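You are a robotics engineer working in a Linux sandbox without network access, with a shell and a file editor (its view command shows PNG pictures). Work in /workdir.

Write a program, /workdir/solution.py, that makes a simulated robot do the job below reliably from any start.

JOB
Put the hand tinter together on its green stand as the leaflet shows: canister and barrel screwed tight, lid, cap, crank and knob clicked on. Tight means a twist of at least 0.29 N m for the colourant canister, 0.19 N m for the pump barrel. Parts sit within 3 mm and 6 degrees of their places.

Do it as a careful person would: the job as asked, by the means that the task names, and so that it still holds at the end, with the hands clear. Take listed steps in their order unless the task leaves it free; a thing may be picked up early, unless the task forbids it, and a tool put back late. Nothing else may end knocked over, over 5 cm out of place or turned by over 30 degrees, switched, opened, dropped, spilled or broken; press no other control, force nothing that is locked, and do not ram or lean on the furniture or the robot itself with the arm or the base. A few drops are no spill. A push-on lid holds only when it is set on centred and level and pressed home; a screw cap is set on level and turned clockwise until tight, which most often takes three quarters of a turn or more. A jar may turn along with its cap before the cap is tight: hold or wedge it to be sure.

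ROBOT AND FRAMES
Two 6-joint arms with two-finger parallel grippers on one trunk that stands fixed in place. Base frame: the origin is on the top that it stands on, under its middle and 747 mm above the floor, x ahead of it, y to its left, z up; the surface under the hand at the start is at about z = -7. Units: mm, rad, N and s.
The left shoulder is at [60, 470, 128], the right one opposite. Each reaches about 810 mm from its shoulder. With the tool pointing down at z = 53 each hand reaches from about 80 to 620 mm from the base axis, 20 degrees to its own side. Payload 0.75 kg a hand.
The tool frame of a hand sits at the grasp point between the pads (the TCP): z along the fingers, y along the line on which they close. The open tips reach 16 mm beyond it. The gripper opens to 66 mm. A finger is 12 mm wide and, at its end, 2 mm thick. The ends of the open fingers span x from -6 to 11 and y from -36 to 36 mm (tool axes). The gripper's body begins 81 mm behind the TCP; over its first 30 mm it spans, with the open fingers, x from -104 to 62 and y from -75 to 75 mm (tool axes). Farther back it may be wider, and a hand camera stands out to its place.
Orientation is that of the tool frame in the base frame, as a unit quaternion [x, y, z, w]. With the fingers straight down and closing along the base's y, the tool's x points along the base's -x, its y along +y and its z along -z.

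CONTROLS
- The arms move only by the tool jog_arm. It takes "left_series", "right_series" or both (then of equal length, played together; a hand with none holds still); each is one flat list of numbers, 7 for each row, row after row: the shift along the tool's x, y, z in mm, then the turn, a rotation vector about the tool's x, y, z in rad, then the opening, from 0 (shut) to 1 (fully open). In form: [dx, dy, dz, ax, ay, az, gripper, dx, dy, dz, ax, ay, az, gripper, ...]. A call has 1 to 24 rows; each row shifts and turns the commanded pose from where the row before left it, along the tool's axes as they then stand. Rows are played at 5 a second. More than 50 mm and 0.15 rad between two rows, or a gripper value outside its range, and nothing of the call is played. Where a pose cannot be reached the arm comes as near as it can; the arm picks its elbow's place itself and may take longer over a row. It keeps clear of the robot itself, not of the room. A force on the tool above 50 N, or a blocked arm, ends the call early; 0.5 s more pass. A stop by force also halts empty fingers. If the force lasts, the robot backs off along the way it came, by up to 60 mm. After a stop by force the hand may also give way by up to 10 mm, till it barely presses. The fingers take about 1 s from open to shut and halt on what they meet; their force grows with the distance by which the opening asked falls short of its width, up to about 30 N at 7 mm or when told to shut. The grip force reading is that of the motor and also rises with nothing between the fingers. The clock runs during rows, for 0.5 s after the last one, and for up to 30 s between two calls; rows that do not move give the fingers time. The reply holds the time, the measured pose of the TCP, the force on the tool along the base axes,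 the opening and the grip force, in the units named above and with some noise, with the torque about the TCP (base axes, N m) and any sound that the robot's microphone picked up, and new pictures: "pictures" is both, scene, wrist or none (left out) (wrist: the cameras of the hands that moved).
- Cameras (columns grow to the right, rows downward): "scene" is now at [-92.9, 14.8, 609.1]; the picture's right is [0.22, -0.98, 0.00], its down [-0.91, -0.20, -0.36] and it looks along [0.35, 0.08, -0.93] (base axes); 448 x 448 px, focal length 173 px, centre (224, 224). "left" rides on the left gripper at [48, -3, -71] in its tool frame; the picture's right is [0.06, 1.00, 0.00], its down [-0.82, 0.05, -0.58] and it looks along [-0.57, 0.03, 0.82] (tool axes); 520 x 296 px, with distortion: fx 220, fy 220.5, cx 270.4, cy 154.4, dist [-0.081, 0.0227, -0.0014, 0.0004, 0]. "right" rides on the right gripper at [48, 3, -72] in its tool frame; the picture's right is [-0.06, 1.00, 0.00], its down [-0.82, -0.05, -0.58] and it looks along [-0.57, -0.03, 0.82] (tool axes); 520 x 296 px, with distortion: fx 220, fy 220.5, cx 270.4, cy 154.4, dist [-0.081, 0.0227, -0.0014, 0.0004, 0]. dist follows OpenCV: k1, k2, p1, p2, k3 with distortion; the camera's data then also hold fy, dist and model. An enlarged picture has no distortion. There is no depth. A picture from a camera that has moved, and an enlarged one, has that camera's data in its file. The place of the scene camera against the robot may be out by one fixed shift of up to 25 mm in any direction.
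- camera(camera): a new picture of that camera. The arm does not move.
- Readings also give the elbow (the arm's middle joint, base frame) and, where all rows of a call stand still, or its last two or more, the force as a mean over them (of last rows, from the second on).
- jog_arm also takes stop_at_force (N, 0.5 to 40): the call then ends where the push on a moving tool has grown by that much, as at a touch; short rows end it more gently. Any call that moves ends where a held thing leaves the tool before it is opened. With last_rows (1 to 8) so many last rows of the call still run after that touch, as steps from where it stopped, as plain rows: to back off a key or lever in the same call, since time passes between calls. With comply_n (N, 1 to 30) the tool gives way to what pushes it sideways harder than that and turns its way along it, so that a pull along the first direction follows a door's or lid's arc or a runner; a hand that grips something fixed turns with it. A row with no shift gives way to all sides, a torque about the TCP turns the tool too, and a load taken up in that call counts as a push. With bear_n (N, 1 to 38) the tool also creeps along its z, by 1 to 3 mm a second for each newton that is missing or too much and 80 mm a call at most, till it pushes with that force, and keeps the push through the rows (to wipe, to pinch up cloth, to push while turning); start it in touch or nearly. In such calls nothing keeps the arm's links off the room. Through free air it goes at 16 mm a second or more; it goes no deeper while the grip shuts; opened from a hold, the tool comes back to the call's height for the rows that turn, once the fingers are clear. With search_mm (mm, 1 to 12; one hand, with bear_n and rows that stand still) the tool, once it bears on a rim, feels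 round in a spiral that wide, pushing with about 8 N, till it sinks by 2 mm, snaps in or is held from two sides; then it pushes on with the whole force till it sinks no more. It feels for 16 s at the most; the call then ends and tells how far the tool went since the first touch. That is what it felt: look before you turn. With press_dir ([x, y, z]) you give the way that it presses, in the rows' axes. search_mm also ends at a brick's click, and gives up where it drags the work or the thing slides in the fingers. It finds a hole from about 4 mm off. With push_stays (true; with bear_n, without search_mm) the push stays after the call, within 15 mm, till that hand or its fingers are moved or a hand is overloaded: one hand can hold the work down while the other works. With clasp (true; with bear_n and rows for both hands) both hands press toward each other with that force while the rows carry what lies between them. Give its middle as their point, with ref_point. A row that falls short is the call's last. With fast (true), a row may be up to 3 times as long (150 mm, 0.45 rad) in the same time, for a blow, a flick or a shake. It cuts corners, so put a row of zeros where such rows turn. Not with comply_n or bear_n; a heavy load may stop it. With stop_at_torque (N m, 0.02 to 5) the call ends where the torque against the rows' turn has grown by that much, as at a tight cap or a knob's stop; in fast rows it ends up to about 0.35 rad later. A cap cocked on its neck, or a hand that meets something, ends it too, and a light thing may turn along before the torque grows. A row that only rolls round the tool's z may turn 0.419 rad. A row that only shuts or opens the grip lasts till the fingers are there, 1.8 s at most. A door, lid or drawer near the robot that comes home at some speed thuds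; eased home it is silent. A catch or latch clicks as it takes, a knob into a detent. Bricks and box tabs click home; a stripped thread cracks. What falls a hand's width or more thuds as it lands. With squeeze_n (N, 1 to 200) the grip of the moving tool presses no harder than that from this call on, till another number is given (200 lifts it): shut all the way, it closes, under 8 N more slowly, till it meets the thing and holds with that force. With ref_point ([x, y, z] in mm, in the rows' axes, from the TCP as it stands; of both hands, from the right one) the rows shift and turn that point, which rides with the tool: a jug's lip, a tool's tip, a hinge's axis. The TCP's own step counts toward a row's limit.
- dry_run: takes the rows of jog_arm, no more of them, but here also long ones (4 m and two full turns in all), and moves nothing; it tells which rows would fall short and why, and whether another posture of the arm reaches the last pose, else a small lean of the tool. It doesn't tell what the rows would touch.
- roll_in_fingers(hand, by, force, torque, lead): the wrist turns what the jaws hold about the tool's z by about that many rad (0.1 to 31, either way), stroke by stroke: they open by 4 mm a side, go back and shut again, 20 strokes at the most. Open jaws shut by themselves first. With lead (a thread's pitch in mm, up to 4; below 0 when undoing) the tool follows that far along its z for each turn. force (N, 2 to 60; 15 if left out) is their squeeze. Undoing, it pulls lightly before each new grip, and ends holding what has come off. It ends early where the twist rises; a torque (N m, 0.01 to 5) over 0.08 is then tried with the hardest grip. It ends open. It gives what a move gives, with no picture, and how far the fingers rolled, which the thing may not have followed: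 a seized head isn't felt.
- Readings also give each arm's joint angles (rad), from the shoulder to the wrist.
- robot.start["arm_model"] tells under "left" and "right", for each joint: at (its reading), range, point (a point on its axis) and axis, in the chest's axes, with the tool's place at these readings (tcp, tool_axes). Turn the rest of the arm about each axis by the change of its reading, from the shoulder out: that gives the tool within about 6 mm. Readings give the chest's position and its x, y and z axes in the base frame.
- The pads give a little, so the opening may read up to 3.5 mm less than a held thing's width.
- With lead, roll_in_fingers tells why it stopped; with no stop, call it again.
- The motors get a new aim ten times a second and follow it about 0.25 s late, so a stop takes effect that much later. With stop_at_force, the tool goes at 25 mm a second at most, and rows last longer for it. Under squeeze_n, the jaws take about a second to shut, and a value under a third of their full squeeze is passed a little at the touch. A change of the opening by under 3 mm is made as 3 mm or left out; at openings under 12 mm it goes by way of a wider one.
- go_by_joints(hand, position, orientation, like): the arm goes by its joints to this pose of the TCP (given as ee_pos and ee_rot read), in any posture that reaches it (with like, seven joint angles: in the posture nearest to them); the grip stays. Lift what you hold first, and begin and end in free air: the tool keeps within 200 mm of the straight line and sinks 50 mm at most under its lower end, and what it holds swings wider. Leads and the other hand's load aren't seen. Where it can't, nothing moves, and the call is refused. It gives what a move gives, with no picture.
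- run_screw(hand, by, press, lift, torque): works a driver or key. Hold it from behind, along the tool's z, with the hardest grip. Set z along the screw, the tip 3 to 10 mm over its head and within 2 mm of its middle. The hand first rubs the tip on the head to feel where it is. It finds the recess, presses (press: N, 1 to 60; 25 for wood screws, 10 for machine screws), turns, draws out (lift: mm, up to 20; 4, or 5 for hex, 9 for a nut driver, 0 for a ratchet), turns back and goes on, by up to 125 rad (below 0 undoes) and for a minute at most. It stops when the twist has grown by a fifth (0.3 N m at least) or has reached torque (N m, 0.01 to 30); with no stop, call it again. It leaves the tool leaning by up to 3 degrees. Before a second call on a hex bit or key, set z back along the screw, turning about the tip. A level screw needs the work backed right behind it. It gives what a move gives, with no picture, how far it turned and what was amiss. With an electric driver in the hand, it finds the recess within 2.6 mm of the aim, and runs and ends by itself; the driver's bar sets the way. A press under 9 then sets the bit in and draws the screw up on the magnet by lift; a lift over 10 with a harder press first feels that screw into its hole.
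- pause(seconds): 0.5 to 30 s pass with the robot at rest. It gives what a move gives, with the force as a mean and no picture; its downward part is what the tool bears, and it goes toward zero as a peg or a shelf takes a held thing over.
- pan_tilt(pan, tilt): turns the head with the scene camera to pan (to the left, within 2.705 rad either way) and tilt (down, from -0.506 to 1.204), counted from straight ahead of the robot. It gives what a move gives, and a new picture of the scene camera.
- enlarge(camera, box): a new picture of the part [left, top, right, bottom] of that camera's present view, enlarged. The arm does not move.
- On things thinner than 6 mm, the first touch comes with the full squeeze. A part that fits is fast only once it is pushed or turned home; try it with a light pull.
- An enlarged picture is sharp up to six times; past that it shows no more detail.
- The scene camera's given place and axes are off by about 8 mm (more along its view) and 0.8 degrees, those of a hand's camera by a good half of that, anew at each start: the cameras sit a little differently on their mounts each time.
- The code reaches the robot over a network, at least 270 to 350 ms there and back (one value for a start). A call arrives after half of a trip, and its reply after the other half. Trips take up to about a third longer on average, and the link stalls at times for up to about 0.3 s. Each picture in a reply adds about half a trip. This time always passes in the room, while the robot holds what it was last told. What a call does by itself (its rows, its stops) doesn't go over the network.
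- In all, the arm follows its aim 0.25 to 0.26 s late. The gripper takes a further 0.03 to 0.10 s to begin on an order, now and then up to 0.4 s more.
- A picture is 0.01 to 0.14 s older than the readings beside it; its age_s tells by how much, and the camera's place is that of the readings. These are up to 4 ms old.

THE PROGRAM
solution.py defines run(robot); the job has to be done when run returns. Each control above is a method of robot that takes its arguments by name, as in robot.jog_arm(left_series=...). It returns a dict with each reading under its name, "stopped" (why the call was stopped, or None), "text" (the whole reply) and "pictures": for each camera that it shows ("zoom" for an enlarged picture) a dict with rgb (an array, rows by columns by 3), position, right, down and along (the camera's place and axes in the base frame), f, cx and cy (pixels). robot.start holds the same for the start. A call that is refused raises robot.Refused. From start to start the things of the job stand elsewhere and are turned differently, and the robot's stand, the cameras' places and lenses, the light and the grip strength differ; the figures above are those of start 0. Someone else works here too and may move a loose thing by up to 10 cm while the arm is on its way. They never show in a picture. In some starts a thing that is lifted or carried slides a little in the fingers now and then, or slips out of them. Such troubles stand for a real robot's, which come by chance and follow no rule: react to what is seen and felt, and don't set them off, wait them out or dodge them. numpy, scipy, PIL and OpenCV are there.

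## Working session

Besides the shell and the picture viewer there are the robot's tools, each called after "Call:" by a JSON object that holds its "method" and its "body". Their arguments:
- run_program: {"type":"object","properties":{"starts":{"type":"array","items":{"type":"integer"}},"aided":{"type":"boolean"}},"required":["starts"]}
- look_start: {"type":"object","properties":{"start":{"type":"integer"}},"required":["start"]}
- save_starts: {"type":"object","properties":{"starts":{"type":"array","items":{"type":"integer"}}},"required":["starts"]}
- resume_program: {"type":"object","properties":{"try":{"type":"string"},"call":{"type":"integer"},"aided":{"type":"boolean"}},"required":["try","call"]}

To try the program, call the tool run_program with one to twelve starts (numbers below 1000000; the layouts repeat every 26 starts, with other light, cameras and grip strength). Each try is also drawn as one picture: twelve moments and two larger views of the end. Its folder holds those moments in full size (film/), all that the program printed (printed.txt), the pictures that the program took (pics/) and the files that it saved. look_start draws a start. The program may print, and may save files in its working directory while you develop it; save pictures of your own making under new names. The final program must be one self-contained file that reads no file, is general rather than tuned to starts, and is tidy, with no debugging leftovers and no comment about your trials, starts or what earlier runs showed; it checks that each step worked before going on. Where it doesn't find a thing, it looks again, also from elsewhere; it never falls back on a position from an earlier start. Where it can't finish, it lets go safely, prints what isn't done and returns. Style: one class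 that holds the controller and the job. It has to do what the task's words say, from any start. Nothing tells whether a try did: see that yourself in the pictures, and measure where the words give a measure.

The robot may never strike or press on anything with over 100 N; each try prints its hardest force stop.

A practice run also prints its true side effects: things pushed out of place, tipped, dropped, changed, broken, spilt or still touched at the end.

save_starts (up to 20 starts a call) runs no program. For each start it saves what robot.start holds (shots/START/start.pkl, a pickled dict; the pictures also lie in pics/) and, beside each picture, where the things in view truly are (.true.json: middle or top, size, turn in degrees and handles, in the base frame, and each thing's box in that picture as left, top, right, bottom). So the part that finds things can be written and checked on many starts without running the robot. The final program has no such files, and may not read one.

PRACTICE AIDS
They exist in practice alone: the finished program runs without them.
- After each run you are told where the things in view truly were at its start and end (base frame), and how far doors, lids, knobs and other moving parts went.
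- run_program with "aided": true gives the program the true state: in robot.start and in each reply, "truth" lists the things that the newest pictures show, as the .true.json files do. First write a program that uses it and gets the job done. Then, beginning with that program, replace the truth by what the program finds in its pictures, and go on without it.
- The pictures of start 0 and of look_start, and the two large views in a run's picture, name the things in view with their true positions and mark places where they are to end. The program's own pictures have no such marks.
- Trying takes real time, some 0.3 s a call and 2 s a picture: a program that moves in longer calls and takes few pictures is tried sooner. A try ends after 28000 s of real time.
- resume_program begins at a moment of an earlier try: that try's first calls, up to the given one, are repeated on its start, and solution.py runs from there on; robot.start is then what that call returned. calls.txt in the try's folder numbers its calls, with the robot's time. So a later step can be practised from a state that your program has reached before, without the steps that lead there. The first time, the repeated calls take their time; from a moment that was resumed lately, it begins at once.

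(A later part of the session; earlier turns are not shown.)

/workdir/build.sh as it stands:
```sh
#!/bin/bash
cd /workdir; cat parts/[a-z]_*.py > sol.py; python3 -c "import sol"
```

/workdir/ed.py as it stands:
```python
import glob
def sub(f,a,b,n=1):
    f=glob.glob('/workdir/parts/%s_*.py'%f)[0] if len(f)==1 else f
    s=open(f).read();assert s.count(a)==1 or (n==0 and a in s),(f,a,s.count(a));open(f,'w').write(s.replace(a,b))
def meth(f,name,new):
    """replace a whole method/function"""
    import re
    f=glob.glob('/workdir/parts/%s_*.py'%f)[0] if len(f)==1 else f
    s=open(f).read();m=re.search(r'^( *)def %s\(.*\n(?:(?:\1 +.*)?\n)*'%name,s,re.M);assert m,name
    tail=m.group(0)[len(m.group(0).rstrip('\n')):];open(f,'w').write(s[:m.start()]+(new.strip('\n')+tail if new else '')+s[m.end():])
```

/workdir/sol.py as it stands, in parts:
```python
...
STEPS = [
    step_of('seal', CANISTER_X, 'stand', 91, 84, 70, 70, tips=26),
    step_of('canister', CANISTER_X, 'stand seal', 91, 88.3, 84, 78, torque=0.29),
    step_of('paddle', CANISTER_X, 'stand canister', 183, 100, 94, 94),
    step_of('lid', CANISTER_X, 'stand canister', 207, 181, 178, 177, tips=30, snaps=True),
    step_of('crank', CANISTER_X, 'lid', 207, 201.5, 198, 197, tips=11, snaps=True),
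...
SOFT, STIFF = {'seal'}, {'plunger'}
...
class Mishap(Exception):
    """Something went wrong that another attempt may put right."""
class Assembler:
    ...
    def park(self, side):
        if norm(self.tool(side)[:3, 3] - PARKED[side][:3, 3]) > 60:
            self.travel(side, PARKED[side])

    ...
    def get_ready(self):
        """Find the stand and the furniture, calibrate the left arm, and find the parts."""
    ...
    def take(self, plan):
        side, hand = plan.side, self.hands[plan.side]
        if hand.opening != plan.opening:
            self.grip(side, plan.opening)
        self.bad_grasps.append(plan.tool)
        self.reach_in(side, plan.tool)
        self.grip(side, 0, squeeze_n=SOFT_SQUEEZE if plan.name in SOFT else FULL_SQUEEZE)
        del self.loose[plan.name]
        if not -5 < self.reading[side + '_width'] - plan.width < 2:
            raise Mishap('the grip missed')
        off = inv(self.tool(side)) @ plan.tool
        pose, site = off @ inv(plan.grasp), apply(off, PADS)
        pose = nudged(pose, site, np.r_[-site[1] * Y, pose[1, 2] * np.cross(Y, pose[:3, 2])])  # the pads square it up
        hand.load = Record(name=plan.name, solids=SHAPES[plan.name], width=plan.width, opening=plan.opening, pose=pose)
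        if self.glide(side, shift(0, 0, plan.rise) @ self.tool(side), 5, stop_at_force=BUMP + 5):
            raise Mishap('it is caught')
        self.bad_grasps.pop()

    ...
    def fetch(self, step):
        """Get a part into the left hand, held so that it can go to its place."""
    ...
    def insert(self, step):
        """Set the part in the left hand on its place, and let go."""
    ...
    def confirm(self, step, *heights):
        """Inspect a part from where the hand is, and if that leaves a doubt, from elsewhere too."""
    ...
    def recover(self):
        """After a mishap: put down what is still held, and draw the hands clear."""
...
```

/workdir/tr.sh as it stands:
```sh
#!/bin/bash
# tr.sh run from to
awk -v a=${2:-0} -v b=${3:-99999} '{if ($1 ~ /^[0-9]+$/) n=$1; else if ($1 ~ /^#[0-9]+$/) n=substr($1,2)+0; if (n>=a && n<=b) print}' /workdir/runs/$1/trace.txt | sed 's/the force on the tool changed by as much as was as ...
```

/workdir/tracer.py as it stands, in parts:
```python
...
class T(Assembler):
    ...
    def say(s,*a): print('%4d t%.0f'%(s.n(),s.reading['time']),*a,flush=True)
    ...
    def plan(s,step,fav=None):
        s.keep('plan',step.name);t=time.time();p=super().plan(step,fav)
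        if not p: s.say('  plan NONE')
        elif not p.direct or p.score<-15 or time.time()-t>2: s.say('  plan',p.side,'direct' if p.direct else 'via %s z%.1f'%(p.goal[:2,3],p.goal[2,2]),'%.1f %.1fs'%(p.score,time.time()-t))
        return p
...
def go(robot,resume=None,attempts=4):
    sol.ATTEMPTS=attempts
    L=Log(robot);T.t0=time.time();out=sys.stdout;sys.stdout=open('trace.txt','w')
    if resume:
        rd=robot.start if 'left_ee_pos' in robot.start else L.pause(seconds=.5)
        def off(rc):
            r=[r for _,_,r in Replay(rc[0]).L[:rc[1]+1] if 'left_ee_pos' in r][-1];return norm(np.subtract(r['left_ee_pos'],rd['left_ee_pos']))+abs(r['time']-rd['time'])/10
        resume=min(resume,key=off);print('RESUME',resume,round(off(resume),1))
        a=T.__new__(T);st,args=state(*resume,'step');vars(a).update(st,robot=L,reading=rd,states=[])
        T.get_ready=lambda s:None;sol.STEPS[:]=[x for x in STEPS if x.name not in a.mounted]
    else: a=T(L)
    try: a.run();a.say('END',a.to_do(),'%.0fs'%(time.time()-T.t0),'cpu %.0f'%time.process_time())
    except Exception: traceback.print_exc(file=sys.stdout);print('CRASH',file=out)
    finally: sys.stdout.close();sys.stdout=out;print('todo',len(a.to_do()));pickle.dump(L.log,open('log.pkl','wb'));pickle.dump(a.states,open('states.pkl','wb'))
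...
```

```bash
cd /workdir && cat > solution.py <<'E'
import sys
sys.path.insert(0,'/workdir')
from tracer import *
import sol,tracer
class V(T):
    def peekt(s,tag):
        z=s.robot.enlarge(camera='left',box=[210,130,330,200])
        s.say('   ',tag,s.reading['left_wrist_force'],[(x['centre'],x['tilt']) for x in z['truth'] if 'valve' in x['name']])
    def run(s):
        s.get_ready()
        step=STEPS[5]
        for i in range(14):
            try:
                s.mounted.pop('valve',None);s.brought=False
                s.fetch(step);s.insert(step);ok=s.confirm(step,step.rest)
                if not ok: s.say('NOTOK');break
            except Mishap as e:
                s.say('mishap',e);s.recover()
        s.park('left')
tracer.T=V
def run(robot): tracer.go(robot)
E
grep -n "def to_do" -A4 parts/*.py; cat parts/g_*.py
```

```text
parts/g_seeing.py:131:    def to_do(self):
parts/g_seeing.py-132-        return [step.name for step in STEPS if step.name not in self.mounted]
parts/g_seeing.py-133-
parts/g_seeing.py-134-    def racked(self, name):
parts/g_seeing.py-135-        return self.loose[name].level is not None and self.loose[name].level > self.table.height + 1
    # ------------------------------------------------------------ seeing

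    def shoot(self, camera, window):
        picture = self.robot.enlarge(camera=camera, box=[int(v) for v in window])['pictures']['zoom']
        return self.shot_of(camera, picture)

    def shot_of(self, camera, picture):
        shot = Record(camera=camera, picture=picture, given=given_pose(picture))
        if camera != 'scene':
            shot.q, shot.tool = joints_in(self.reading, camera), self.read_tool(camera)
            shot.fingers = fingers(self.reading[camera + '_width'])
        return shot

    def view_of(self, shot):
        camera, tool = true_poses(shot, self.errors)
        view = make_view(shot.picture, camera)
        view.shot, view.hidden_by = shot, [] if tool is None else [body(shot.fingers, tool)]
        return view

    def look_at(self, side, points):
        """A hand camera's view, enlarged as far as it still holds some points."""
        lens = Record(pose=self.tool(side) @ self.mount(side), **vars(HAND_LENS))
        pixels = np.clip(project(lens, points), 0, lens.size)
        half = np.clip((np.ptp(pixels, axis=0) / lens.size).max(), 0.2, 1) * lens.size / 2
        middle = np.clip((pixels.min(0) + pixels.max(0)) / 2, half, lens.size - half)
        return self.view_of(self.shoot(side, np.r_[middle - half, middle + half]))

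    def look(self, side, centre, radius):
        across = (self.tool(side) @ self.mount(side))[:3, :2].T
        return self.look_at(side, centre + 1.1 * radius * np.r_[across, -across])

    def shoot_table(self, wide=False):
        """A sharp picture from the head of the middle of the table, or of all of it."""
        lefts, tops = (range(0, 349, 87), (95, 182, 269)) if wide else ((50, 140, 230), (122, 212))
        tiles = [self.shoot('scene', (x, y, x + 100, y + 100)).picture for x in lefts for y in tops]
        return self.shot_of('scene', stitch(tiles))

    def vantages(self, side, target, distances, margin):
        """Free postures from which a hand's camera sees a point beyond the fingertips."""
        radial = np.arctan2(*(target - SHOULDER[side])[1::-1])
        attitudes = [(0, 0), (0, -20), *product(range(-70, 71, 35), (20, 35, 50))]
        heading, tilt, roll, far = np.array([(*a, r, d) for a in attitudes for r in range(-160, 161, 40)
                                             for d in distances], float).T
        tools = pointing(radial + heading * DEG, tilt * DEG, roll * DEG)
        ahead = self.mount(side)[:3, 3] + far[:, None] * unit(np.array([-0.3, 0, 1]))
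        tools[:, :3, 3] = target - np.einsum('nij,nj->ni', tools[:, :3, :3], ahead)
        depth, _ = cast(self.trunk, target, unit((tools @ self.mount(side))[:, :3, 3] - target))
        q = inverse(side, tools[depth > far])
        return q[self.room(side, q) > margin]

    def calibrate(self, side, free, evidence):
        """Measure an arm's errors by looking at the stand from postures that differ widely."""
        self.call_on(side)
        self.grip(side, WIDEST)
        target = apply(stand_pose(self.errors), middle_of(STAND))
        options = self.vantages(side, target, (250, 290) if side == 'left' else (280, 340, 400, 470), 24)
        options = options[(awkwardness(options) < 3) & (forward(side, options)[:, 2, 3] > 175)]
        visited, shots = [], []
        while len(options) and len(shots) < 8 and len(visited) < 14:
            novelty = np.min([norm((options - q) * (3, 3, 3, 1, 2, 1), axis=1) for q in visited] or [0], 0)
            visited.append(options[np.argmax(novelty - 0.25 * abs(options - self.joints(side)).max(1))])
            try:
                self.travel(side, forward(side, visited[-1]))
            except Mishap:
                continue
            view = self.look(side, target, 110)
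            fit = self.stand_in(view)
            if fit.support > 0.55 and fit.shown > 0.4:
                shots.append(view.shot)
                evidence.append((view.shot, STAND, fit.matches[0]))
                self.adjust(free, evidence)
        if len(shots) < 4:
            raise Mishap(f'the {side} hand does not see the stand')
        for shot in shots[::2]:
            view = self.view_of(shot)
            fit = refine([view], view.hidden_by.pop(), [], [3, 3, 3, 0.01, 0.01, 0.01], 3)
            evidence += [(shot, shot.fingers, m) for m in fit.matches if fit.support > 0.4]
        self.adjust(free, evidence)

    def adjust(self, free, evidence):
        self.errors = adjusted(self.errors, free, evidence)
        self.mounted['stand'] = body(STAND, stand_pose(self.errors))
        self.table.height = stand_pose(self.errors)[2, 3]

    def stand_in(self, view):
        """Fit the stand in a view whose own pose may be some degrees off."""
        stand = stand_pose(self.errors)
        kind = resting_as(STAND_KIND, frame(stand[:3, :3]) @ turn(Z, np.arange(-8, 9, 4) * DEG))
        pixel = project(view, apply(stand, middle_of(STAND)))
        poses = [stand, *guesses(view, kind, pixel, stand[2, 3], unmasked(view, 'green', [], self.table))]
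        return max((refine([view], body(STAND, pose), [], [15, 15, 15, 0.06, 0.06, 0.06], 8) for pose in poses),
                   key=lambda fit: fit.support)

    def get_ready(self):
        """Find the stand and the furniture, calibrate the left arm, and find the parts."""
        for side in SIDES:
            self.glide(side, PARKED[side], 30)
        wide = [self.shot_of('scene', self.robot.pan_tilt(pan=pan, tilt=tilt)['pictures']['scene'])
                for pan, tilt in ((0.6, 0.85), (-0.7, 0.85), (0.0, 0.85), (0.0, 1.2))]
        for whole in (False, True):
            shot = self.shoot_table(whole)
            stand = best_of(sightings(self.view_of(shot), STAND_KIND, self.table, self.trunk, 25, most=3))
            if stand.rating > 0.6:
                break
        else:
            raise Mishap('the stand is not to be seen')
        evidence, free = [(shot, STAND, stand.matches[0])], np.r_[SLOTS['scene'], SLOTS['stand']]
        self.adjust(free, evidence)
        for side in SIDES:
            self.map_room(wide)
            free = np.r_[SLOTS[side], free]
            with self.avoiding(body([box('', (-100, 700), (-400, 700), (0, 125))], np.eye(4))):
                self.calibrate(side, free, evidence)
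        self.map_room(wide)
        self.survey(self.view_of(shot), self.to_do())

    def map_room(self, shots):
        """Note the leaflets in some wide views, the wall behind them, and the cloth and table in the last view."""
        self.table.rim, self.furniture = None, []
        views = [self.view_of(shot) for shot in shots]
        found = [fit for view in views for fit in leaflets(view, self.table, self.trunk)]
        while found:
            self.furniture.append(best_of(found))
            found = [fit for fit in found if norm(fit.place - self.furniture[-1].place) > 300]
        wall = max([600] + [apply(fit.pose, corners_of(LEAFLET))[:, 0].max() - 20 for fit in self.furniture])
        self.limits = [body(POLE_GUARD, np.eye(4)), body(WALL, shift(min(wall, 680), 0, 0))]
        self.furniture += heaps(views[-1], self.table.height)
        self.furniture += [body(ARM_PLATE, shift(*SHOULDER[side][:2], self.table.height)) for side in SIDES]
        self.table.rim = table_rim(views[-1], self.table.height, stand_pose(self.errors)[:3, 3])

    def to_do(self):
        return [step.name for step in STEPS if step.name not in self.mounted]

    def racked(self, name):
        return self.loose[name].level is not None and self.loose[name].level > self.table.height + 1

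    def note(self, name, fit):
        self.loose[name], self.last_seen[name] = fit, fit.place

    def survey(self, view, names):
        """Search a whole view for some parts. Where two fit the same spot, the better takes it."""
        for name in names:
            self.loose.pop(name, None)
        if set(names) & set(RACK_PLACES):
            self.find_rack(view)
        others = self.obstacles()
        found = [(name, fit) for name in names if name not in self.loose
                 for fit in sightings(view, KINDS[name], self.table, others, 2.5, most=9) if fit.rating > 0.55]
        for name, fit in sorted(found, key=lambda pair: -pair[1].rating):
            taken = (clearance(np.r_[fit.place, 0][None, None], self.obstacles())[0] < 1
                     or clearance(placed(fit.pose[None], skin(fit.solids)), self.fixed())[0] < -8)
            refuted = sum(other == name and norm(fit.place - place) < size_of(fit.solids) / 2
                          for other, place in self.false_places)
            if name not in self.loose and not taken and fit.rating > 0.55 + 0.25 * refuted:
                self.note(name, fit)

    def find_rack(self, view):
        """Find the rack by what stands in it, and note those parts."""
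        rods = [name for name in self.to_do() if name in RACK_PLACES]
        others = [b for b in self.obstacles() if not any(b.solids is s for s in (RACK, *map(SHAPES.get, rods)))]
        for names, kind in RACK_KINDS.items():
            rack = best_of(sightings(view, kind, self.table, others, 1, most=3) if set(names) <= set(rods) else [])
            if rack.rating > 0.65:
                rack.pose[2, 3] = self.table.height
                self.rack = [body(RACK, rack.pose)]
                for name in names:
                    rod = refine([view], body(RACKED[name].solids, rack.pose @ RACK_PLACES[name]), others + self.rack,
                                 [0.7, 0.7, 0.5, 0.005, 0.005, 0.001 if KINDS[name].is_round else 0.05], 2.5)
                    rod.solids, rod.level = SHAPES[name], self.table.height + RACK_PLACES[name][2, 3]
                    rod.place, rod.rating = apply(rod.pose, middle_of(rod.solids)), rack.rating
                    if rod.support > 0.3:
                        self.note(name, rod)
                return

    def sight_again(self, view, name):
        """The best fit of a part near where it was seen before."""
        old, others = self.loose[name], self.obstacles(name)
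        kind, doubt = (RACKED[name], 0.3) if self.racked(name) else (KINDS[name], 1.5)
        pose, lean = old.pose, 0.1
        if old.level is not None:
            pose, lean = shift(0, 0, old.level - self.table.height - self.sunk(name, pose)) @ pose, 0.01
        fits = [refine([view], body(kind.solids, shift(*4.5 * way) @ pose), others, [4, 4, doubt, lean, lean, 0.1], 4)
                for way in (0 * X, X, Y, -X, -Y)]
        fits = [rated(view, kind, fit, others, old.place) for fit in fits]
        if old.level is not None:
            pixel = project(view, apply(pose, middle_of([s for s in kind.solids if s.colour == kind.colour])))
            free = unmasked(view, kind.colour, self.fixed(), self.table)
            fits += [sighting(view, k, pixel, old.level, others, free, doubt, old.place)
                     for k in (kind, resting_as(kind, [shift(*-pose[:2, 3], -old.level) @ pose]))]
        fit = best_of(f for f in fits if f.rating and (not self.racked(name) or norm(f.place - old.place) < 15))
        fit.solids, fit.level = SHAPES[name], old.level
        return fit

    def look_over(self, side, name, radius):
        """Look at a part from nearby, and bring it and what lies round it up to date."""
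        view, missing = self.look(side, self.loose[name].place, radius), {}
        for other, old in list(self.loose.items()):
            if other == name or (norm(old.place - self.last_seen[name]) < 130 and not self.racked(other)
                                 and outline(view, old, self.obstacles(other)).shown > 0.7):
                fit = self.sight_again(view, other)
                if fit.rating > 0.55:
                    self.note(other, fit)
                else:
                    missing[other] = old
        if name in missing and self.racked(name):
            del self.loose[name], missing[name]
        self.survey(view, list(missing))
        if name in missing and name not in self.loose:
            self.false_places.append((name, missing.pop(name).place))
        self.loose = {**missing, **self.loose}

    def visible(self, camera, points):
        gaps = points - camera.pose[:3, 3]
        depth, _ = cast(self.fixed() + camera.hidden_by, camera.pose[:3, 3], unit(gaps))
        seen = (depth > norm(gaps, axis=1) - 1) & in_picture(camera, project(camera, points), 25)
        return seen & (cKDTree(points[~seen]).query(points)[0] > 21)

    def peek(self, points, chance):
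        """Bring a hand's camera over the likeliest of some points. Returns the hand and which points it sees."""
        near = cKDTree(points).query_ball_point(points, 60)
        best = np.argmax([chance[i].sum() for i in near])
        for side in SIDES:
            options = self.vantages(side, points[best], (220, 300), 24)
            if len(options):
                self.call_on(side)
                self.grip(side, WIDEST)
                tools = forward(side, self.random.permutation(options)[:25])
                cameras = [Record(pose=tool @ self.mount(side), hidden_by=[body(fingers(WIDEST), tool)],
                                  **vars(HAND_LENS)) for tool in tools]
                seen = [self.visible(c, points) & (norm(points - c.pose[:3, 3], axis=1) < 380) for c in cameras]
                pick = np.argmax([chance[s].sum() for s in seen])
                with suppress(Mishap):
                    self.travel(side, tools[pick])
                    return side, seen[pick]
        return None, np.isin(np.arange(len(points)), near[best])

    def search(self, name):
        """Find a part again: from the head, then with the hands' cameras where the head cannot see."""
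        for side in SIDES:
            self.park(side)
        for whole in (False, True):
            known, view = dict(self.loose), self.view_of(self.shoot_table(whole))
            self.survey(view, self.to_do())
            self.loose = {**self.loose, **known, **{n: fit for n, fit in self.loose.items() if fit.rating > 0.75}}
            if name in self.loose:
                return
        points = np.array([(x, y, self.table.height + 10) for x in range(-150, 650, 20) for y in range(-400, 700, 20)])
        points = points[[inset(self.table, p) > -10 for p in points]]
        points = points[clearance(np.c_[points, np.zeros(len(points))][:, None], self.fixed()) > 5]
        origin = self.last_seen.get(name, stand_pose(self.errors)[:3, 3])
        chance = np.where(self.visible(view, points), 0.15, 1) * np.exp(-norm((points - origin)[:, :2], axis=1) / 150)
        for _ in range(14):
            side, seen = self.peek(points, chance)
            if side:
                view = self.view_of(self.shoot(side, (0, 0, *HAND_LENS.size)))
                self.survey(view, [n for n in self.to_do() if n not in self.loose])
            chance *= np.where(seen, 0.05, self.random.uniform(0.8, 1, len(points)))
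            if name in self.loose:
                return
        self.false_places.clear()
        raise Mishap('it is not to be seen')
```

```bash
cd /workdir && sed -i "s/        step=STEPS\[5\]/        step=STEPS[5];s.limits+=[body(SHAPES[x.name],s.on_stand(x.x,x.home)) for x in STEPS[1:5]]/" solution.py && cat > /tmp/e.py <<'E'
from ed import *
sub('h',"""        if not -5 < self.reading[side + '_width'] - plan.width < 2:
            raise Mishap('the grip missed')""","""        if not (-9.5 if plan.name in SOFT else -5) < self.reading[side + '_width'] - plan.width < 2:
            raise Mishap('the grip missed')""")
sub('tracer.py',"'cpu %.0f'%time.process_time())","'cpu %.0f'%time.process_time(),'mem %d'%(__import__('resource').getrusage(0).ru_maxrss/1000))")
E
./py /tmp/e.py; ./build.sh
```

```text
(no output)
```

Call:
{"method": "run_program", "body": {"starts": [9,35,3,6,7,38], "aided": true}}

```text
start 9: the program ran to its end; ended at 3609 s after 1373 calls; force stops 0; side effects: none; picture: runs/047_start9/film.png
truly, at the start (base frame, mm): canister seal middle [367.0, 266.0, -5.0], turned 7.0 degrees; stirring paddle middle [352.0, -5.0, 52.0], turned -92.0 degrees; pump valve middle [404.0, 202.0, 3.0], turned 74.0 degrees; pump plunger middle [350.0, -70.0, 48.0], turned -92.0 degrees; dose collar middle [76.0, -70.0, -2.0], turned -143.0 degrees; colourant canister middle [107.0, 180.0, 19.0], turned 91.0 degrees; canister lid middle [142.0, 308.0, 0.0], turned -145.0 degrees; stirring crank middle [348.0, 159.0, 0.0], turned -154.0 degrees; pump barrel middle [438.0, -118.0, 8.0], turned 105.0 degrees; barrel cap middle [257.0, -195.0, 0.0], turned 94.0 degrees; plunger knob middle [422.0, 47.0, 4.0], turned -147.0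 degrees; teal t-shirt middle [359.0, -401.0, 23.0], its own corners (two of the hem, then the upper outer ends) [[279.0, -404.0, -7.0], [352.0, -397.0, -8.0], [405.0, -501.0, -8.0], [306.0, -323.0, -8.0]], the middle of its top edge [442.0, -426.0, -4.0], 20% lying open; leaflet middle [588.0, -617.0, 124.0], turned -92.0 degrees
truly, at the end (base frame, mm): canister seal middle [367.0, 266.0, -5.0], turned 7.0 degrees; stirring paddle middle [352.0, -5.0, 52.0], turned -92.0 degrees; pump valve middle [255.0, 107.0, 74.0], turned 13.0 degrees; pump plunger middle [350.0, -70.0, 48.0], turned -92.0 degrees; dose collar middle [76.0, -70.0, -2.0], turned -143.0 degrees; colourant canister middle [107.0, 180.0, 19.0], turned 91.0 degrees; canister lid middle [142.0, 308.0, 0.0], turned -145.0 degrees; stirring crank middle [348.0, 159.0, 0.0], turned -154.0 degrees; pump barrel middle [438.0, -118.0, 8.0], turned 105.0 degrees; barrel cap middle [257.0, -195.0, 0.0], turned 94.0 degrees; plunger knob middle [422.0, 47.0, 4.0], turned -147.0 degrees; teal t-shirt middle [359.0, -401.0, 23.0], its own corners (two of the hem, then the upper outer ends) [[279.0, -404.0, -7.0], [352.0, -397.0, -8.0], [405.0, -501.0, -8.0], [306.0, -323.0, -8.0]], the middle of its top edge [442.0, -426.0, -4.0], 20% lying open; leaflet middle [622.0, 65.0, 124.0], turned -91.0 degrees; leaflet middle [588.0, -617.0, 124.0], turned -92.0 degrees
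todo 11

start 35: the program ran to its end; ended at 894 s after 599 calls; force stops 0; side effects: none; picture: runs/047_start35/film.png
truly, at the start (base frame, mm): canister seal middle [367.0, 266.0, -5.0], turned 7.0 degrees; stirring paddle middle [352.0, -5.0, 52.0], turned -92.0 degrees; pump valve middle [404.0, 202.0, 3.0], turned 74.0 degrees; pump plunger middle [350.0, -70.0, 48.0], turned -92.0 degrees; dose collar middle [76.0, -70.0, -2.0], turned -143.0 degrees; colourant canister middle [107.0, 180.0, 19.0], turned 91.0 degrees; canister lid middle [141.0, 308.0, 0.0], turned -145.0 degrees; stirring crank middle [348.0, 159.0, 0.0], turned -154.0 degrees; pump barrel middle [438.0, -118.0, 8.0], turned 105.0 degrees; barrel cap middle [258.0, -195.0, 0.0], turned 94.0 degrees; plunger knob middle [422.0, 47.0, 4.0], turned -147.0 degrees; leaflet middle [622.0, 65.0, 124.0], turned -91.0 degrees; teal t-shirt middle [359.0, -401.0, 23.0], its own corners (two of the hem, then the upper outer ends) [[279.0, -404.0, -7.0], [352.0, -397.0, -8.0], [405.0, -501.0, -8.0], [306.0, -323.0, -8.0]], the middle of its top edge [442.0, -426.0, -4.0], 20% lying open
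truly, at the end (base frame, mm): canister seal middle [367.0, 266.0, -5.0], turned 7.0 degrees; stirring paddle middle [352.0, -5.0, 52.0], turned -92.0 degrees; pump valve middle [255.0, 108.0, 74.0], turned -7.0 degrees; pump plunger middle [350.0, -70.0, 48.0], turned -92.0 degrees; dose collar middle [76.0, -70.0, -2.0], turned -143.0 degrees; colourant canister middle [107.0, 180.0, 19.0], turned 91.0 degrees; canister lid middle [141.0, 308.0, 0.0], turned -145.0 degrees; stirring crank middle [348.0, 159.0, 0.0], turned -154.0 degrees; pump barrel middle [438.0, -118.0, 8.0], turned 105.0 degrees; barrel cap middle [258.0, -195.0, 0.0], turned 94.0 degrees; plunger knob middle [422.0, 47.0, 4.0], turned -147.0 degrees; teal t-shirt middle [359.0, -401.0, 23.0], its own corners (two of the hem, then the upper outer ends) [[279.0, -404.0, -7.0], [352.0, -397.0, -8.0], [405.0, -501.0, -8.0], [306.0, -323.0, -8.0]], the middle of its top edge [442.0, -426.0, -4.0], 20% lying open; leaflet middle [588.0, -617.0, 124.0], turned -92.0 degrees
todo 11

start 3: the program ran to its end; ended at 3585 s after 1330 calls; force stops 0; side effects: none; picture: runs/047_start3/film.png
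truly, at the start (base frame, mm): canister seal middle [360.0, 109.0, 0.0], turned -55.0 degrees; stirring paddle middle [327.0, -46.0, 56.0], turned -93.0 degrees; pump plunger middle [324.0, -111.0, 53.0], turned -93.0 degrees; dose collar middle [68.0, 46.0, 3.0], turned 13.0 degrees; colourant canister middle [204.0, 269.0, 24.0], turned -118.0 degrees; canister lid middle [376.0, 211.0, 4.0], turned -134.0 degrees; stirring crank middle [93.0, 152.0, 5.0], turned 17.0 degrees; pump barrel middle [43.0, -145.0, 13.0], turned -52.0 degrees; barrel cap middle [407.0, -24.0, 4.0], turned 159.0 degrees; plunger knob middle [411.0, -151.0, 9.0], turned -59.0 degrees; leaflet middle [593.0, 105.0, 128.0], turned -81.0 degrees; teal t-shirt middle [327.0, -442.0, 28.0], its own corners (two of the hem, then the upper outer ends) [[248.0, -443.0, -3.0], [320.0, -437.0, -3.0], [372.0, -542.0, -3.0], [276.0, -363.0, -3.0]], the middle of its top edge [410.0, -468.0, 1.0], 20% lying open
truly, at the end (base frame, mm): canister seal middle [360.0, 109.0, 0.0], turned -55.0 degrees; stirring paddle middle [327.0, -46.0, 56.0], turned -93.0 degrees; pump valve middle [232.0, 69.0, 79.0], turned -50.0 degrees; pump plunger middle [324.0, -111.0, 53.0], turned -93.0 degrees; dose collar middle [68.0, 46.0, 3.0], turned 13.0 degrees; colourant canister middle [204.0, 269.0, 24.0], turned -118.0 degrees; canister lid middle [376.0, 211.0, 4.0], turned -134.0 degrees; stirring crank middle [93.0, 152.0, 5.0], turned 17.0 degrees; pump barrel middle [43.0, -145.0, 13.0], turned -52.0 degrees; barrel cap middle [407.0, -24.0, 4.0], turned 159.0 degrees; plunger knob middle [411.0, -151.0, 9.0], turned -59.0 degrees; teal t-shirt middle [327.0, -442.0, 28.0], its own corners (two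 of the hem, then the upper outer ends) [[248.0, -443.0, -3.0], [320.0, -437.0, -3.0], [372.0, -542.0, -3.0], [276.0, -363.0, -3.0]], the middle of its top edge [410.0, -468.0, 1.0], 20% lying open; leaflet middle [553.0, -661.0, 128.0], turned -93.0 degrees
todo 11

start 6: the program ran to its end; ended at 1298 s after 593 calls; force stops 0; side effects: none; picture: runs/047_start6/film.png
truly, at the start (base frame, mm): canister seal middle [378.0, 391.0, -6.0], turned -45.0 degrees; stirring paddle middle [334.0, 81.0, 51.0], turned -105.0 degrees; pump plunger middle [317.0, 18.0, 47.0], turned -105.0 degrees; dose collar middle [163.0, 30.0, -3.0], turned 167.0 degrees; colourant canister middle [406.0, 257.0, 18.0], turned -68.0 degrees; canister lid middle [363.0, 517.0, -1.0], turned -118.0 degrees; stirring crank middle [221.0, 451.0, -1.0], turned -8.0 degrees; pump barrel middle [96.0, 130.0, 7.0], turned -86.0 degrees; barrel cap middle [223.0, 333.0, -1.0], turned 132.0 degrees; plunger knob middle [382.0, 158.0, 3.0], turned -139.0 degrees; leaflet middle [427.0, -568.0, 123.0], turned -105.0 degrees; teal t-shirt middle [252.0, -307.0, 22.0], its own corners (two of the hem, then the upper outer ends) [[174.0, -291.0, -8.0], [246.0, -301.0, -9.0], [275.0, -414.0, -9.0], [218.0, -218.0, -9.0]], the middle of its top edge [327.0, -349.0, -5.0], 20% lying open
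truly, at the end (base frame, mm): canister seal middle [378.0, 391.0, -6.0], turned -45.0 degrees; stirring paddle middle [334.0, 81.0, 51.0], turned -105.0 degrees; pump valve middle [265.0, 213.0, 73.0], turned 105.0 degrees; pump plunger middle [317.0, 18.0, 47.0], turned -105.0 degrees; dose collar middle [163.0, 30.0, -3.0], turned 167.0 degrees; colourant canister middle [406.0, 257.0, 18.0], turned -68.0 degrees; canister lid middle [363.0, 517.0, -1.0], turned -118.0 degrees; stirring crank middle [221.0, 451.0, -1.0], turned -8.0 degrees; pump barrel middle [96.0, 130.0, 7.0], turned -86.0 degrees; barrel cap middle [223.0, 333.0, -1.0], turned 132.0 degrees; plunger knob middle [382.0, 158.0, 3.0], turned -139.0 degrees; leaflet middle [595.0, 139.0, 123.0], turned -107.0 degrees; leaflet middle [427.0, -568.0, 123.0], turned -105.0 degrees; teal t-shirt middle [252.0, -307.0, 22.0], its own corners (two of the hem, then the upper outer ends) [[174.0, -291.0, -8.0], [246.0, -301.0, -9.0], [275.0, -414.0, -9.0], [218.0, -218.0, -9.0]], the middle of its top edge [327.0, -349.0, -5.0], 20% lying open
CRASH
todo 11

start 7: the program ran to its end; ended at 1030 s after 420 calls; force stops 0; side effects: none; picture: runs/047_start7/film.png
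truly, at the start (base frame, mm): canister seal middle [280.0, 365.0, -3.0], turned 78.0 degrees; stirring paddle middle [362.0, 74.0, 53.0], turned -84.0 degrees; pump plunger middle [368.0, 9.0, 50.0], turned -84.0 degrees; dose collar middle [106.0, -116.0, 0.0], turned 92.0 degrees; colourant canister middle [266.0, 508.0, 21.0], turned 175.0 degrees; canister lid middle [42.0, 306.0, 1.0], turned 112.0 degrees; stirring crank middle [362.0, 276.0, 1.0], turned 140.0 degrees; pump barrel middle [226.0, 18.0, 10.0], turned -142.0 degrees; barrel cap middle [165.0, -81.0, 1.0], turned -136.0 degrees; plunger knob middle [427.0, 105.0, 6.0], turned 60.0 degrees; teal t-shirt middle [418.0, -318.0, 24.0], its own corners (two of the hem, then the upper outer ends) [[340.0, -330.0, -6.0], [411.0, -315.0, -6.0], [477.0, -411.0, -6.0], [356.0, -247.0, -6.0]], the middle of its top edge [504.0, -332.0, -2.0], 20% lying open; leaflet middle [673.0, -503.0, 125.0], turned -84.0 degrees
truly, at the end (base frame, mm): canister seal middle [280.0, 365.0, -3.0], turned 78.0 degrees; stirring paddle middle [362.0, 74.0, 53.0], turned -84.0 degrees; pump valve middle [252.0, 174.0, 76.0], turned -136.0 degrees; pump plunger middle [368.0, 9.0, 50.0], turned -84.0 degrees; dose collar middle [106.0, -116.0, 0.0], turned 92.0 degrees; colourant canister middle [266.0, 508.0, 21.0], turned 175.0 degrees; canister lid middle [42.0, 306.0, 1.0], turned 112.0 degrees; stirring crank middle [362.0, 276.0, 1.0], turned 140.0 degrees; pump barrel middle [226.0, 18.0, 10.0], turned -142.0 degrees; barrel cap middle [165.0, -81.0, 1.0], turned -136.0 degrees; plunger knob middle [427.0, 105.0, 6.0], turned 60.0 degrees; leaflet middle [622.0, 286.0, 125.0], turned -87.0 degrees; teal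 t-shirt middle [418.0, -318.0, 24.0], its own corners (two of the hem, then the upper outer ends) [[340.0, -330.0, -6.0], [411.0, -315.0, -6.0], [477.0, -411.0, -6.0], [356.0, -247.0, -6.0]], the middle of its top edge [504.0, -332.0, -2.0], 20% lying open
CRASH
todo 11

start 38: the program ran to its end; ended at 1195 s after 590 calls; force stops 0; side effects: none; picture: runs/047_start38/film.png
truly, at the start (base frame, mm): canister seal middle [101.0, 231.0, -2.0], turned 116.0 degrees; stirring paddle middle [372.0, 63.0, 55.0], turned -93.0 degrees; pump valve middle [144.0, -64.0, 6.0], turned -81.0 degrees; pump plunger middle [369.0, -1.0, 51.0], turned -93.0 degrees; dose collar middle [177.0, 177.0, 1.0], turned -146.0 degrees; colourant canister middle [442.0, 231.0, 22.0], turned -88.0 degrees; canister lid middle [153.0, 316.0, 3.0], turned -166.0 degrees; stirring crank middle [371.0, 392.0, 3.0], turned -26.0 degrees; pump barrel middle [377.0, -136.0, 12.0], turned 127.0 degrees; barrel cap middle [439.0, -59.0, 3.0], turned -3.0 degrees; plunger knob middle [256.0, -133.0, 7.0], turned -1.0 degrees; leaflet middle [619.0, 144.0, 127.0], turned -88.0 degrees; teal t-shirt middle [370.0, -333.0, 26.0], its own corners (two of the hem, then the upper outer ends) [[291.0, -333.0, -4.0], [363.0, -328.0, -4.0], [414.0, -433.0, -5.0], [319.0, -253.0, -5.0]], the middle of its top edge [453.0, -359.0, -1.0], 20% lying open
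truly, at the end (base frame, mm): canister seal middle [101.0, 231.0, -2.0], turned 116.0 degrees; stirring paddle middle [372.0, 63.0, 55.0], turned -93.0 degrees; pump valve middle [278.0, 179.0, 77.0], turned 167.0 degrees; pump plunger middle [369.0, -1.0, 51.0], turned -93.0 degrees; dose collar middle [177.0, 177.0, 1.0], turned -146.0 degrees; colourant canister middle [442.0, 231.0, 22.0], turned -88.0 degrees; canister lid middle [153.0, 316.0, 3.0], turned -166.0 degrees; stirring crank middle [371.0, 392.0, 3.0], turned -26.0 degrees; pump barrel middle [377.0, -136.0, 12.0], turned 127.0 degrees; barrel cap middle [439.0, -59.0, 3.0], turned -3.0 degrees; plunger knob middle [256.0, -133.0, 7.0], turned -1.0 degrees; leaflet middle [619.0, 144.0, 127.0], turned -88.0 degrees; teal t-shirt middle [370.0, -333.0, 26.0], its own corners (two of the hem, then the upper outer ends) [[291.0, -333.0, -4.0], [363.0, -328.0, -4.0], [414.0, -433.0, -5.0], [319.0, -253.0, -5.0]], the middle of its top edge [453.0, -359.0, -1.0], 20% lying open; leaflet middle [595.0, -554.0, 127.0], turned -93.0 degrees
CRASH
todo 11
```

```bash
cd /workdir && for r in 6 7 38; do echo == $r; tail -12 runs/047_start$r/trace.txt | cut -c1-150; done; for r in 9 35 3 6 7 38; do echo == $r; grep -c "inspect True" runs/047_start$r/trace.txt; grep -E "mishap|NOTOK|END" runs/047_start$r/trace.txt | awk '{$1="";$2="";print}' | sort | uniq -c; done; ./tr.sh 047_start9 55 330 | cut -c1-150 | grep -v -E " base |settle" | head -60
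```

```text
== 6
  File "/workdir/sol.py", line 1526, in reach_for
    self.look_over(side, name, 110 if looked != side else 25 + size_of(SHAPES[name]) / 2)
    ~~~~~~~~~~~~~~^^^^^^^^^^^^^^^^^^^^^^^^^^^^^^^^^^^^^^^^^^^^^^^^^^^^^^^^^^^^^^^^^^^^^^^
  File "/workdir/tracer.py", line 65, in look_over
    s.keep('look_over',side,name,r);old=s.loose[name].place;super().look_over(side,name,r);f=s.loose.get(name)
                                                            ~~~~~~~~~~~~~~~~~^^^^^^^^^^^^^
  File "/workdir/sol.py", line 1341, in look_over
    fit = self.sight_again(view, other)
  File "/workdir/sol.py", line 1319, in sight_again
    kind, doubt = (RACKED[name], 0.3) if self.racked(name) else (KINDS[name], 1.5)
                   ~~~~~~^^^^^^
KeyError: 'valve'
== 7
  File "/workdir/sol.py", line 1526, in reach_for
    self.look_over(side, name, 110 if looked != side else 25 + size_of(SHAPES[name]) / 2)
    ~~~~~~~~~~~~~~^^^^^^^^^^^^^^^^^^^^^^^^^^^^^^^^^^^^^^^^^^^^^^^^^^^^^^^^^^^^^^^^^^^^^^^
  File "/workdir/tracer.py", line 65, in look_over
    s.keep('look_over',side,name,r);old=s.loose[name].place;super().look_over(side,name,r);f=s.loose.get(name)
                                                            ~~~~~~~~~~~~~~~~~^^^^^^^^^^^^^
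  File "/workdir/sol.py", line 1341, in look_over
    fit = self.sight_again(view, other)
  File "/workdir/sol.py", line 1319, in sight_again
    kind, doubt = (RACKED[name], 0.3) if self.racked(name) else (KINDS[name], 1.5)
                   ~~~~~~^^^^^^
KeyError: 'valve'
== 38
  File "/workdir/sol.py", line 1526, in reach_for
    self.look_over(side, name, 110 if looked != side else 25 + size_of(SHAPES[name]) / 2)
    ~~~~~~~~~~~~~~^^^^^^^^^^^^^^^^^^^^^^^^^^^^^^^^^^^^^^^^^^^^^^^^^^^^^^^^^^^^^^^^^^^^^^^
  File "/workdir/tracer.py", line 65, in look_over
    s.keep('look_over',side,name,r);old=s.loose[name].place;super().look_over(side,name,r);f=s.loose.get(name)
                                                            ~~~~~~~~~~~~~~~~~^^^^^^^^^^^^^
  File "/workdir/sol.py", line 1341, in look_over
    fit = self.sight_again(view, other)
  File "/workdir/sol.py", line 1319, in sight_again
    kind, doubt = (RACKED[name], 0.3) if self.racked(name) else (KINDS[name], 1.5)
                   ~~~~~~^^^^^^
KeyError: 'valve'
== 9
3
      1   END ['seal', 'canister', 'paddle', 'lid', 'crank', 'valve', 'barrel', 'plunger', 'cap', 'collar', 'knob'] 3398s cpu 693 mem 675
     12   mishap it is not to be seen
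== 35
14
      1   END ['seal', 'canister', 'paddle', 'lid', 'crank', 'valve', 'barrel', 'plunger', 'cap', 'collar', 'knob'] 932s cpu 102 mem 451
== 3
1
      1   END ['seal', 'canister', 'paddle', 'lid', 'crank', 'valve', 'barrel', 'plunger', 'cap', 'collar', 'knob'] 3256s cpu 591 mem 728
     13   mishap it is not to be seen
== 6
5
      1   %.0f'%time.process_time(),'mem %d'%(__import__('resource').getrusage(0).ru_maxrss/1000))
      3   mishap it is not to be seen
      1   mishap the grip missed
== 7
1
      1   %.0f'%time.process_time(),'mem %d'%(__import__('resource').getrusage(0).ru_maxrss/1000))
      3   mishap it is not to be seen
== 38
8
      1   %.0f'%time.process_time(),'mem %d'%(__import__('resource').getrusage(0).ru_maxrss/1000))
      2   mishap it is not to be seen
      1   mishap the grip missed
 64 t171 cal right 25 [-0.8 0.2 0. 1.7 2.1 -5.1] [-3.2 -0.5 10.8] stand [252.1 152.8 -9.6] -91.2
 64 t171 room [([629.0, 66.0], 1.1), ([600.0, -618.0], 0.82)]
 64 t171 survey scene {'seal': 1.05, 'canister': 0.98, 'paddle': 1.12, 'lid': 0.94, 'crank': 1.08, 'valve': 1.03, 'barrel': 1.1, 'plunger': 1.12, 'cap
 72 t217 look valve r0.99 moved [-0.4 0.9 0.3] tilt 0 sunk 0.2
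 76 t222 look valve r0.94 moved [-0.8 -0.1 0.7] tilt 0 sunk 1.0
 85 t236 take left score 4.2 slant 30 site 18 w 14.4 [401.8 195.7 18.6]
 88 t242 load r1.07 sh0.77 [ 0.7 -0.1 -0.7] [-0.1 -0.1 -0.1]
 100 t257 lower 6 [44.6 -0.3 74.9] ok F [-2.5, -2.2, 13.4]
 107 t268 inspect True r1.01 s0.89 sh0.51 [ 0.6 -0.6 0.1] [0.1 0.3 1.6] T [1. 4.] yaw102 tilt0 foot72
 112 t276 look valve r0.62 moved [ 1.5 -1. -0.1] tilt 1 sunk 71.6
 116 t280 look valve r0.83 moved [-0.6 0.7 0.1] tilt 2 sunk 71.6
 125 t294 take left score 4.1 slant 30 site 21 w 14.4 [245.7 99. 91.2]
 127 t295 load r1.06 sh0.49 [ 0.9 0.2 -0.2] [ 0.1 -0.2 0.1]
 139 t311 lower 6 [45.2 0.5 71.5] ok F [-0.6, 2.8, 8.9]
 143 t316 inspect True r0.93 s0.86 sh0.46 [0.1 0.1 0.4] [-0. -0. 0.3] T [1. 3.] yaw104 tilt0 foot72
 148 t325 inspect True r1.02 s0.92 sh0.53 [ 0.5 -0.5 0.1] [-0. 0.2 0.5] T [-1. 2.] yaw104 tilt0 foot72
 155 t338 survey left {'valve': None}
 155 t338 look valve LOST
 155 t338 search valve
 163 t347 survey scene {'seal': 1.05, 'canister': 0.97, 'paddle': 1.11, 'lid': 0.94, 'crank': 1.08, 'valve': None, 'barrel': 1.05, 'plunger': 1.11, 'c
 178 t347 survey scene {'seal': 1.05, 'canister': 0.94, 'paddle': 1.1, 'lid': 0.97, 'crank': 1.03, 'valve': None, 'barrel': 1.08, 'plunger': 1.1, 'cap
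 182 t402 survey left {'valve': None}
 187 t412 survey left {'valve': None}
 191 t424 survey left {'valve': None}
 196 t439 survey left {'valve': None}
 201 t453 survey left {'valve': None}
 206 t468 survey left {'valve': None}
 210 t478 survey left {'valve': None}
 214 t487 survey left {'valve': None}
 218 t498 survey left {'valve': None}
 222 t511 survey left {'valve': None}
 226 t524 survey left {'valve': None}
 230 t537 survey left {'valve': None}
 233 t544 survey left {'valve': None}
 237 t553 survey left {'valve': None}
 237 t553 mishap it is not to be seen
 238 t558 search valve
 246 t568 survey scene {'seal': 1.05, 'canister': 0.97, 'paddle': 1.1, 'lid': 0.95, 'crank': 1.08, 'valve': None, 'barrel': 1.08, 'plunger': 1.1, 'cap
 261 t568 survey scene {'seal': 1.05, 'canister': 0.96, 'paddle': 1.11, 'lid': 0.97, 'crank': 1.06, 'valve': None, 'barrel': 1.07, 'plunger': 1.11, 'c
 265 t628 survey left {'valve': None}
 269 t636 survey left {'valve': None}
 273 t644 survey left {'valve': None}
 276 t649 survey left {'valve': None}
 280 t659 survey left {'valve': 0.73}
 280 t659 plan left via [450. 402.] z0.0 -34.3 4.0s
 286 t673 survey left {'valve': None}
 286 t673 look valve LOST
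 286 t673 search valve
 294 t684 survey scene {'seal': 1.05, 'canister': 0.99, 'paddle': 1.12, 'lid': 0.94, 'crank': 1.08, 'valve': None, 'barrel': 1.07, 'plunger': 1.12, 'c
 309 t684 survey scene {'seal': 1.05, 'canister': 0.87, 'paddle': 1.11, 'lid': 0.97, 'crank': 1.05, 'valve': None, 'barrel': 1.06, 'plunger': 1.11, 'c
 313 t741 survey left {'valve': None}
 317 t753 survey left {'valve': None}
 323 t768 survey left {'valve': None}
 328 t778 survey left {'valve': None}
```

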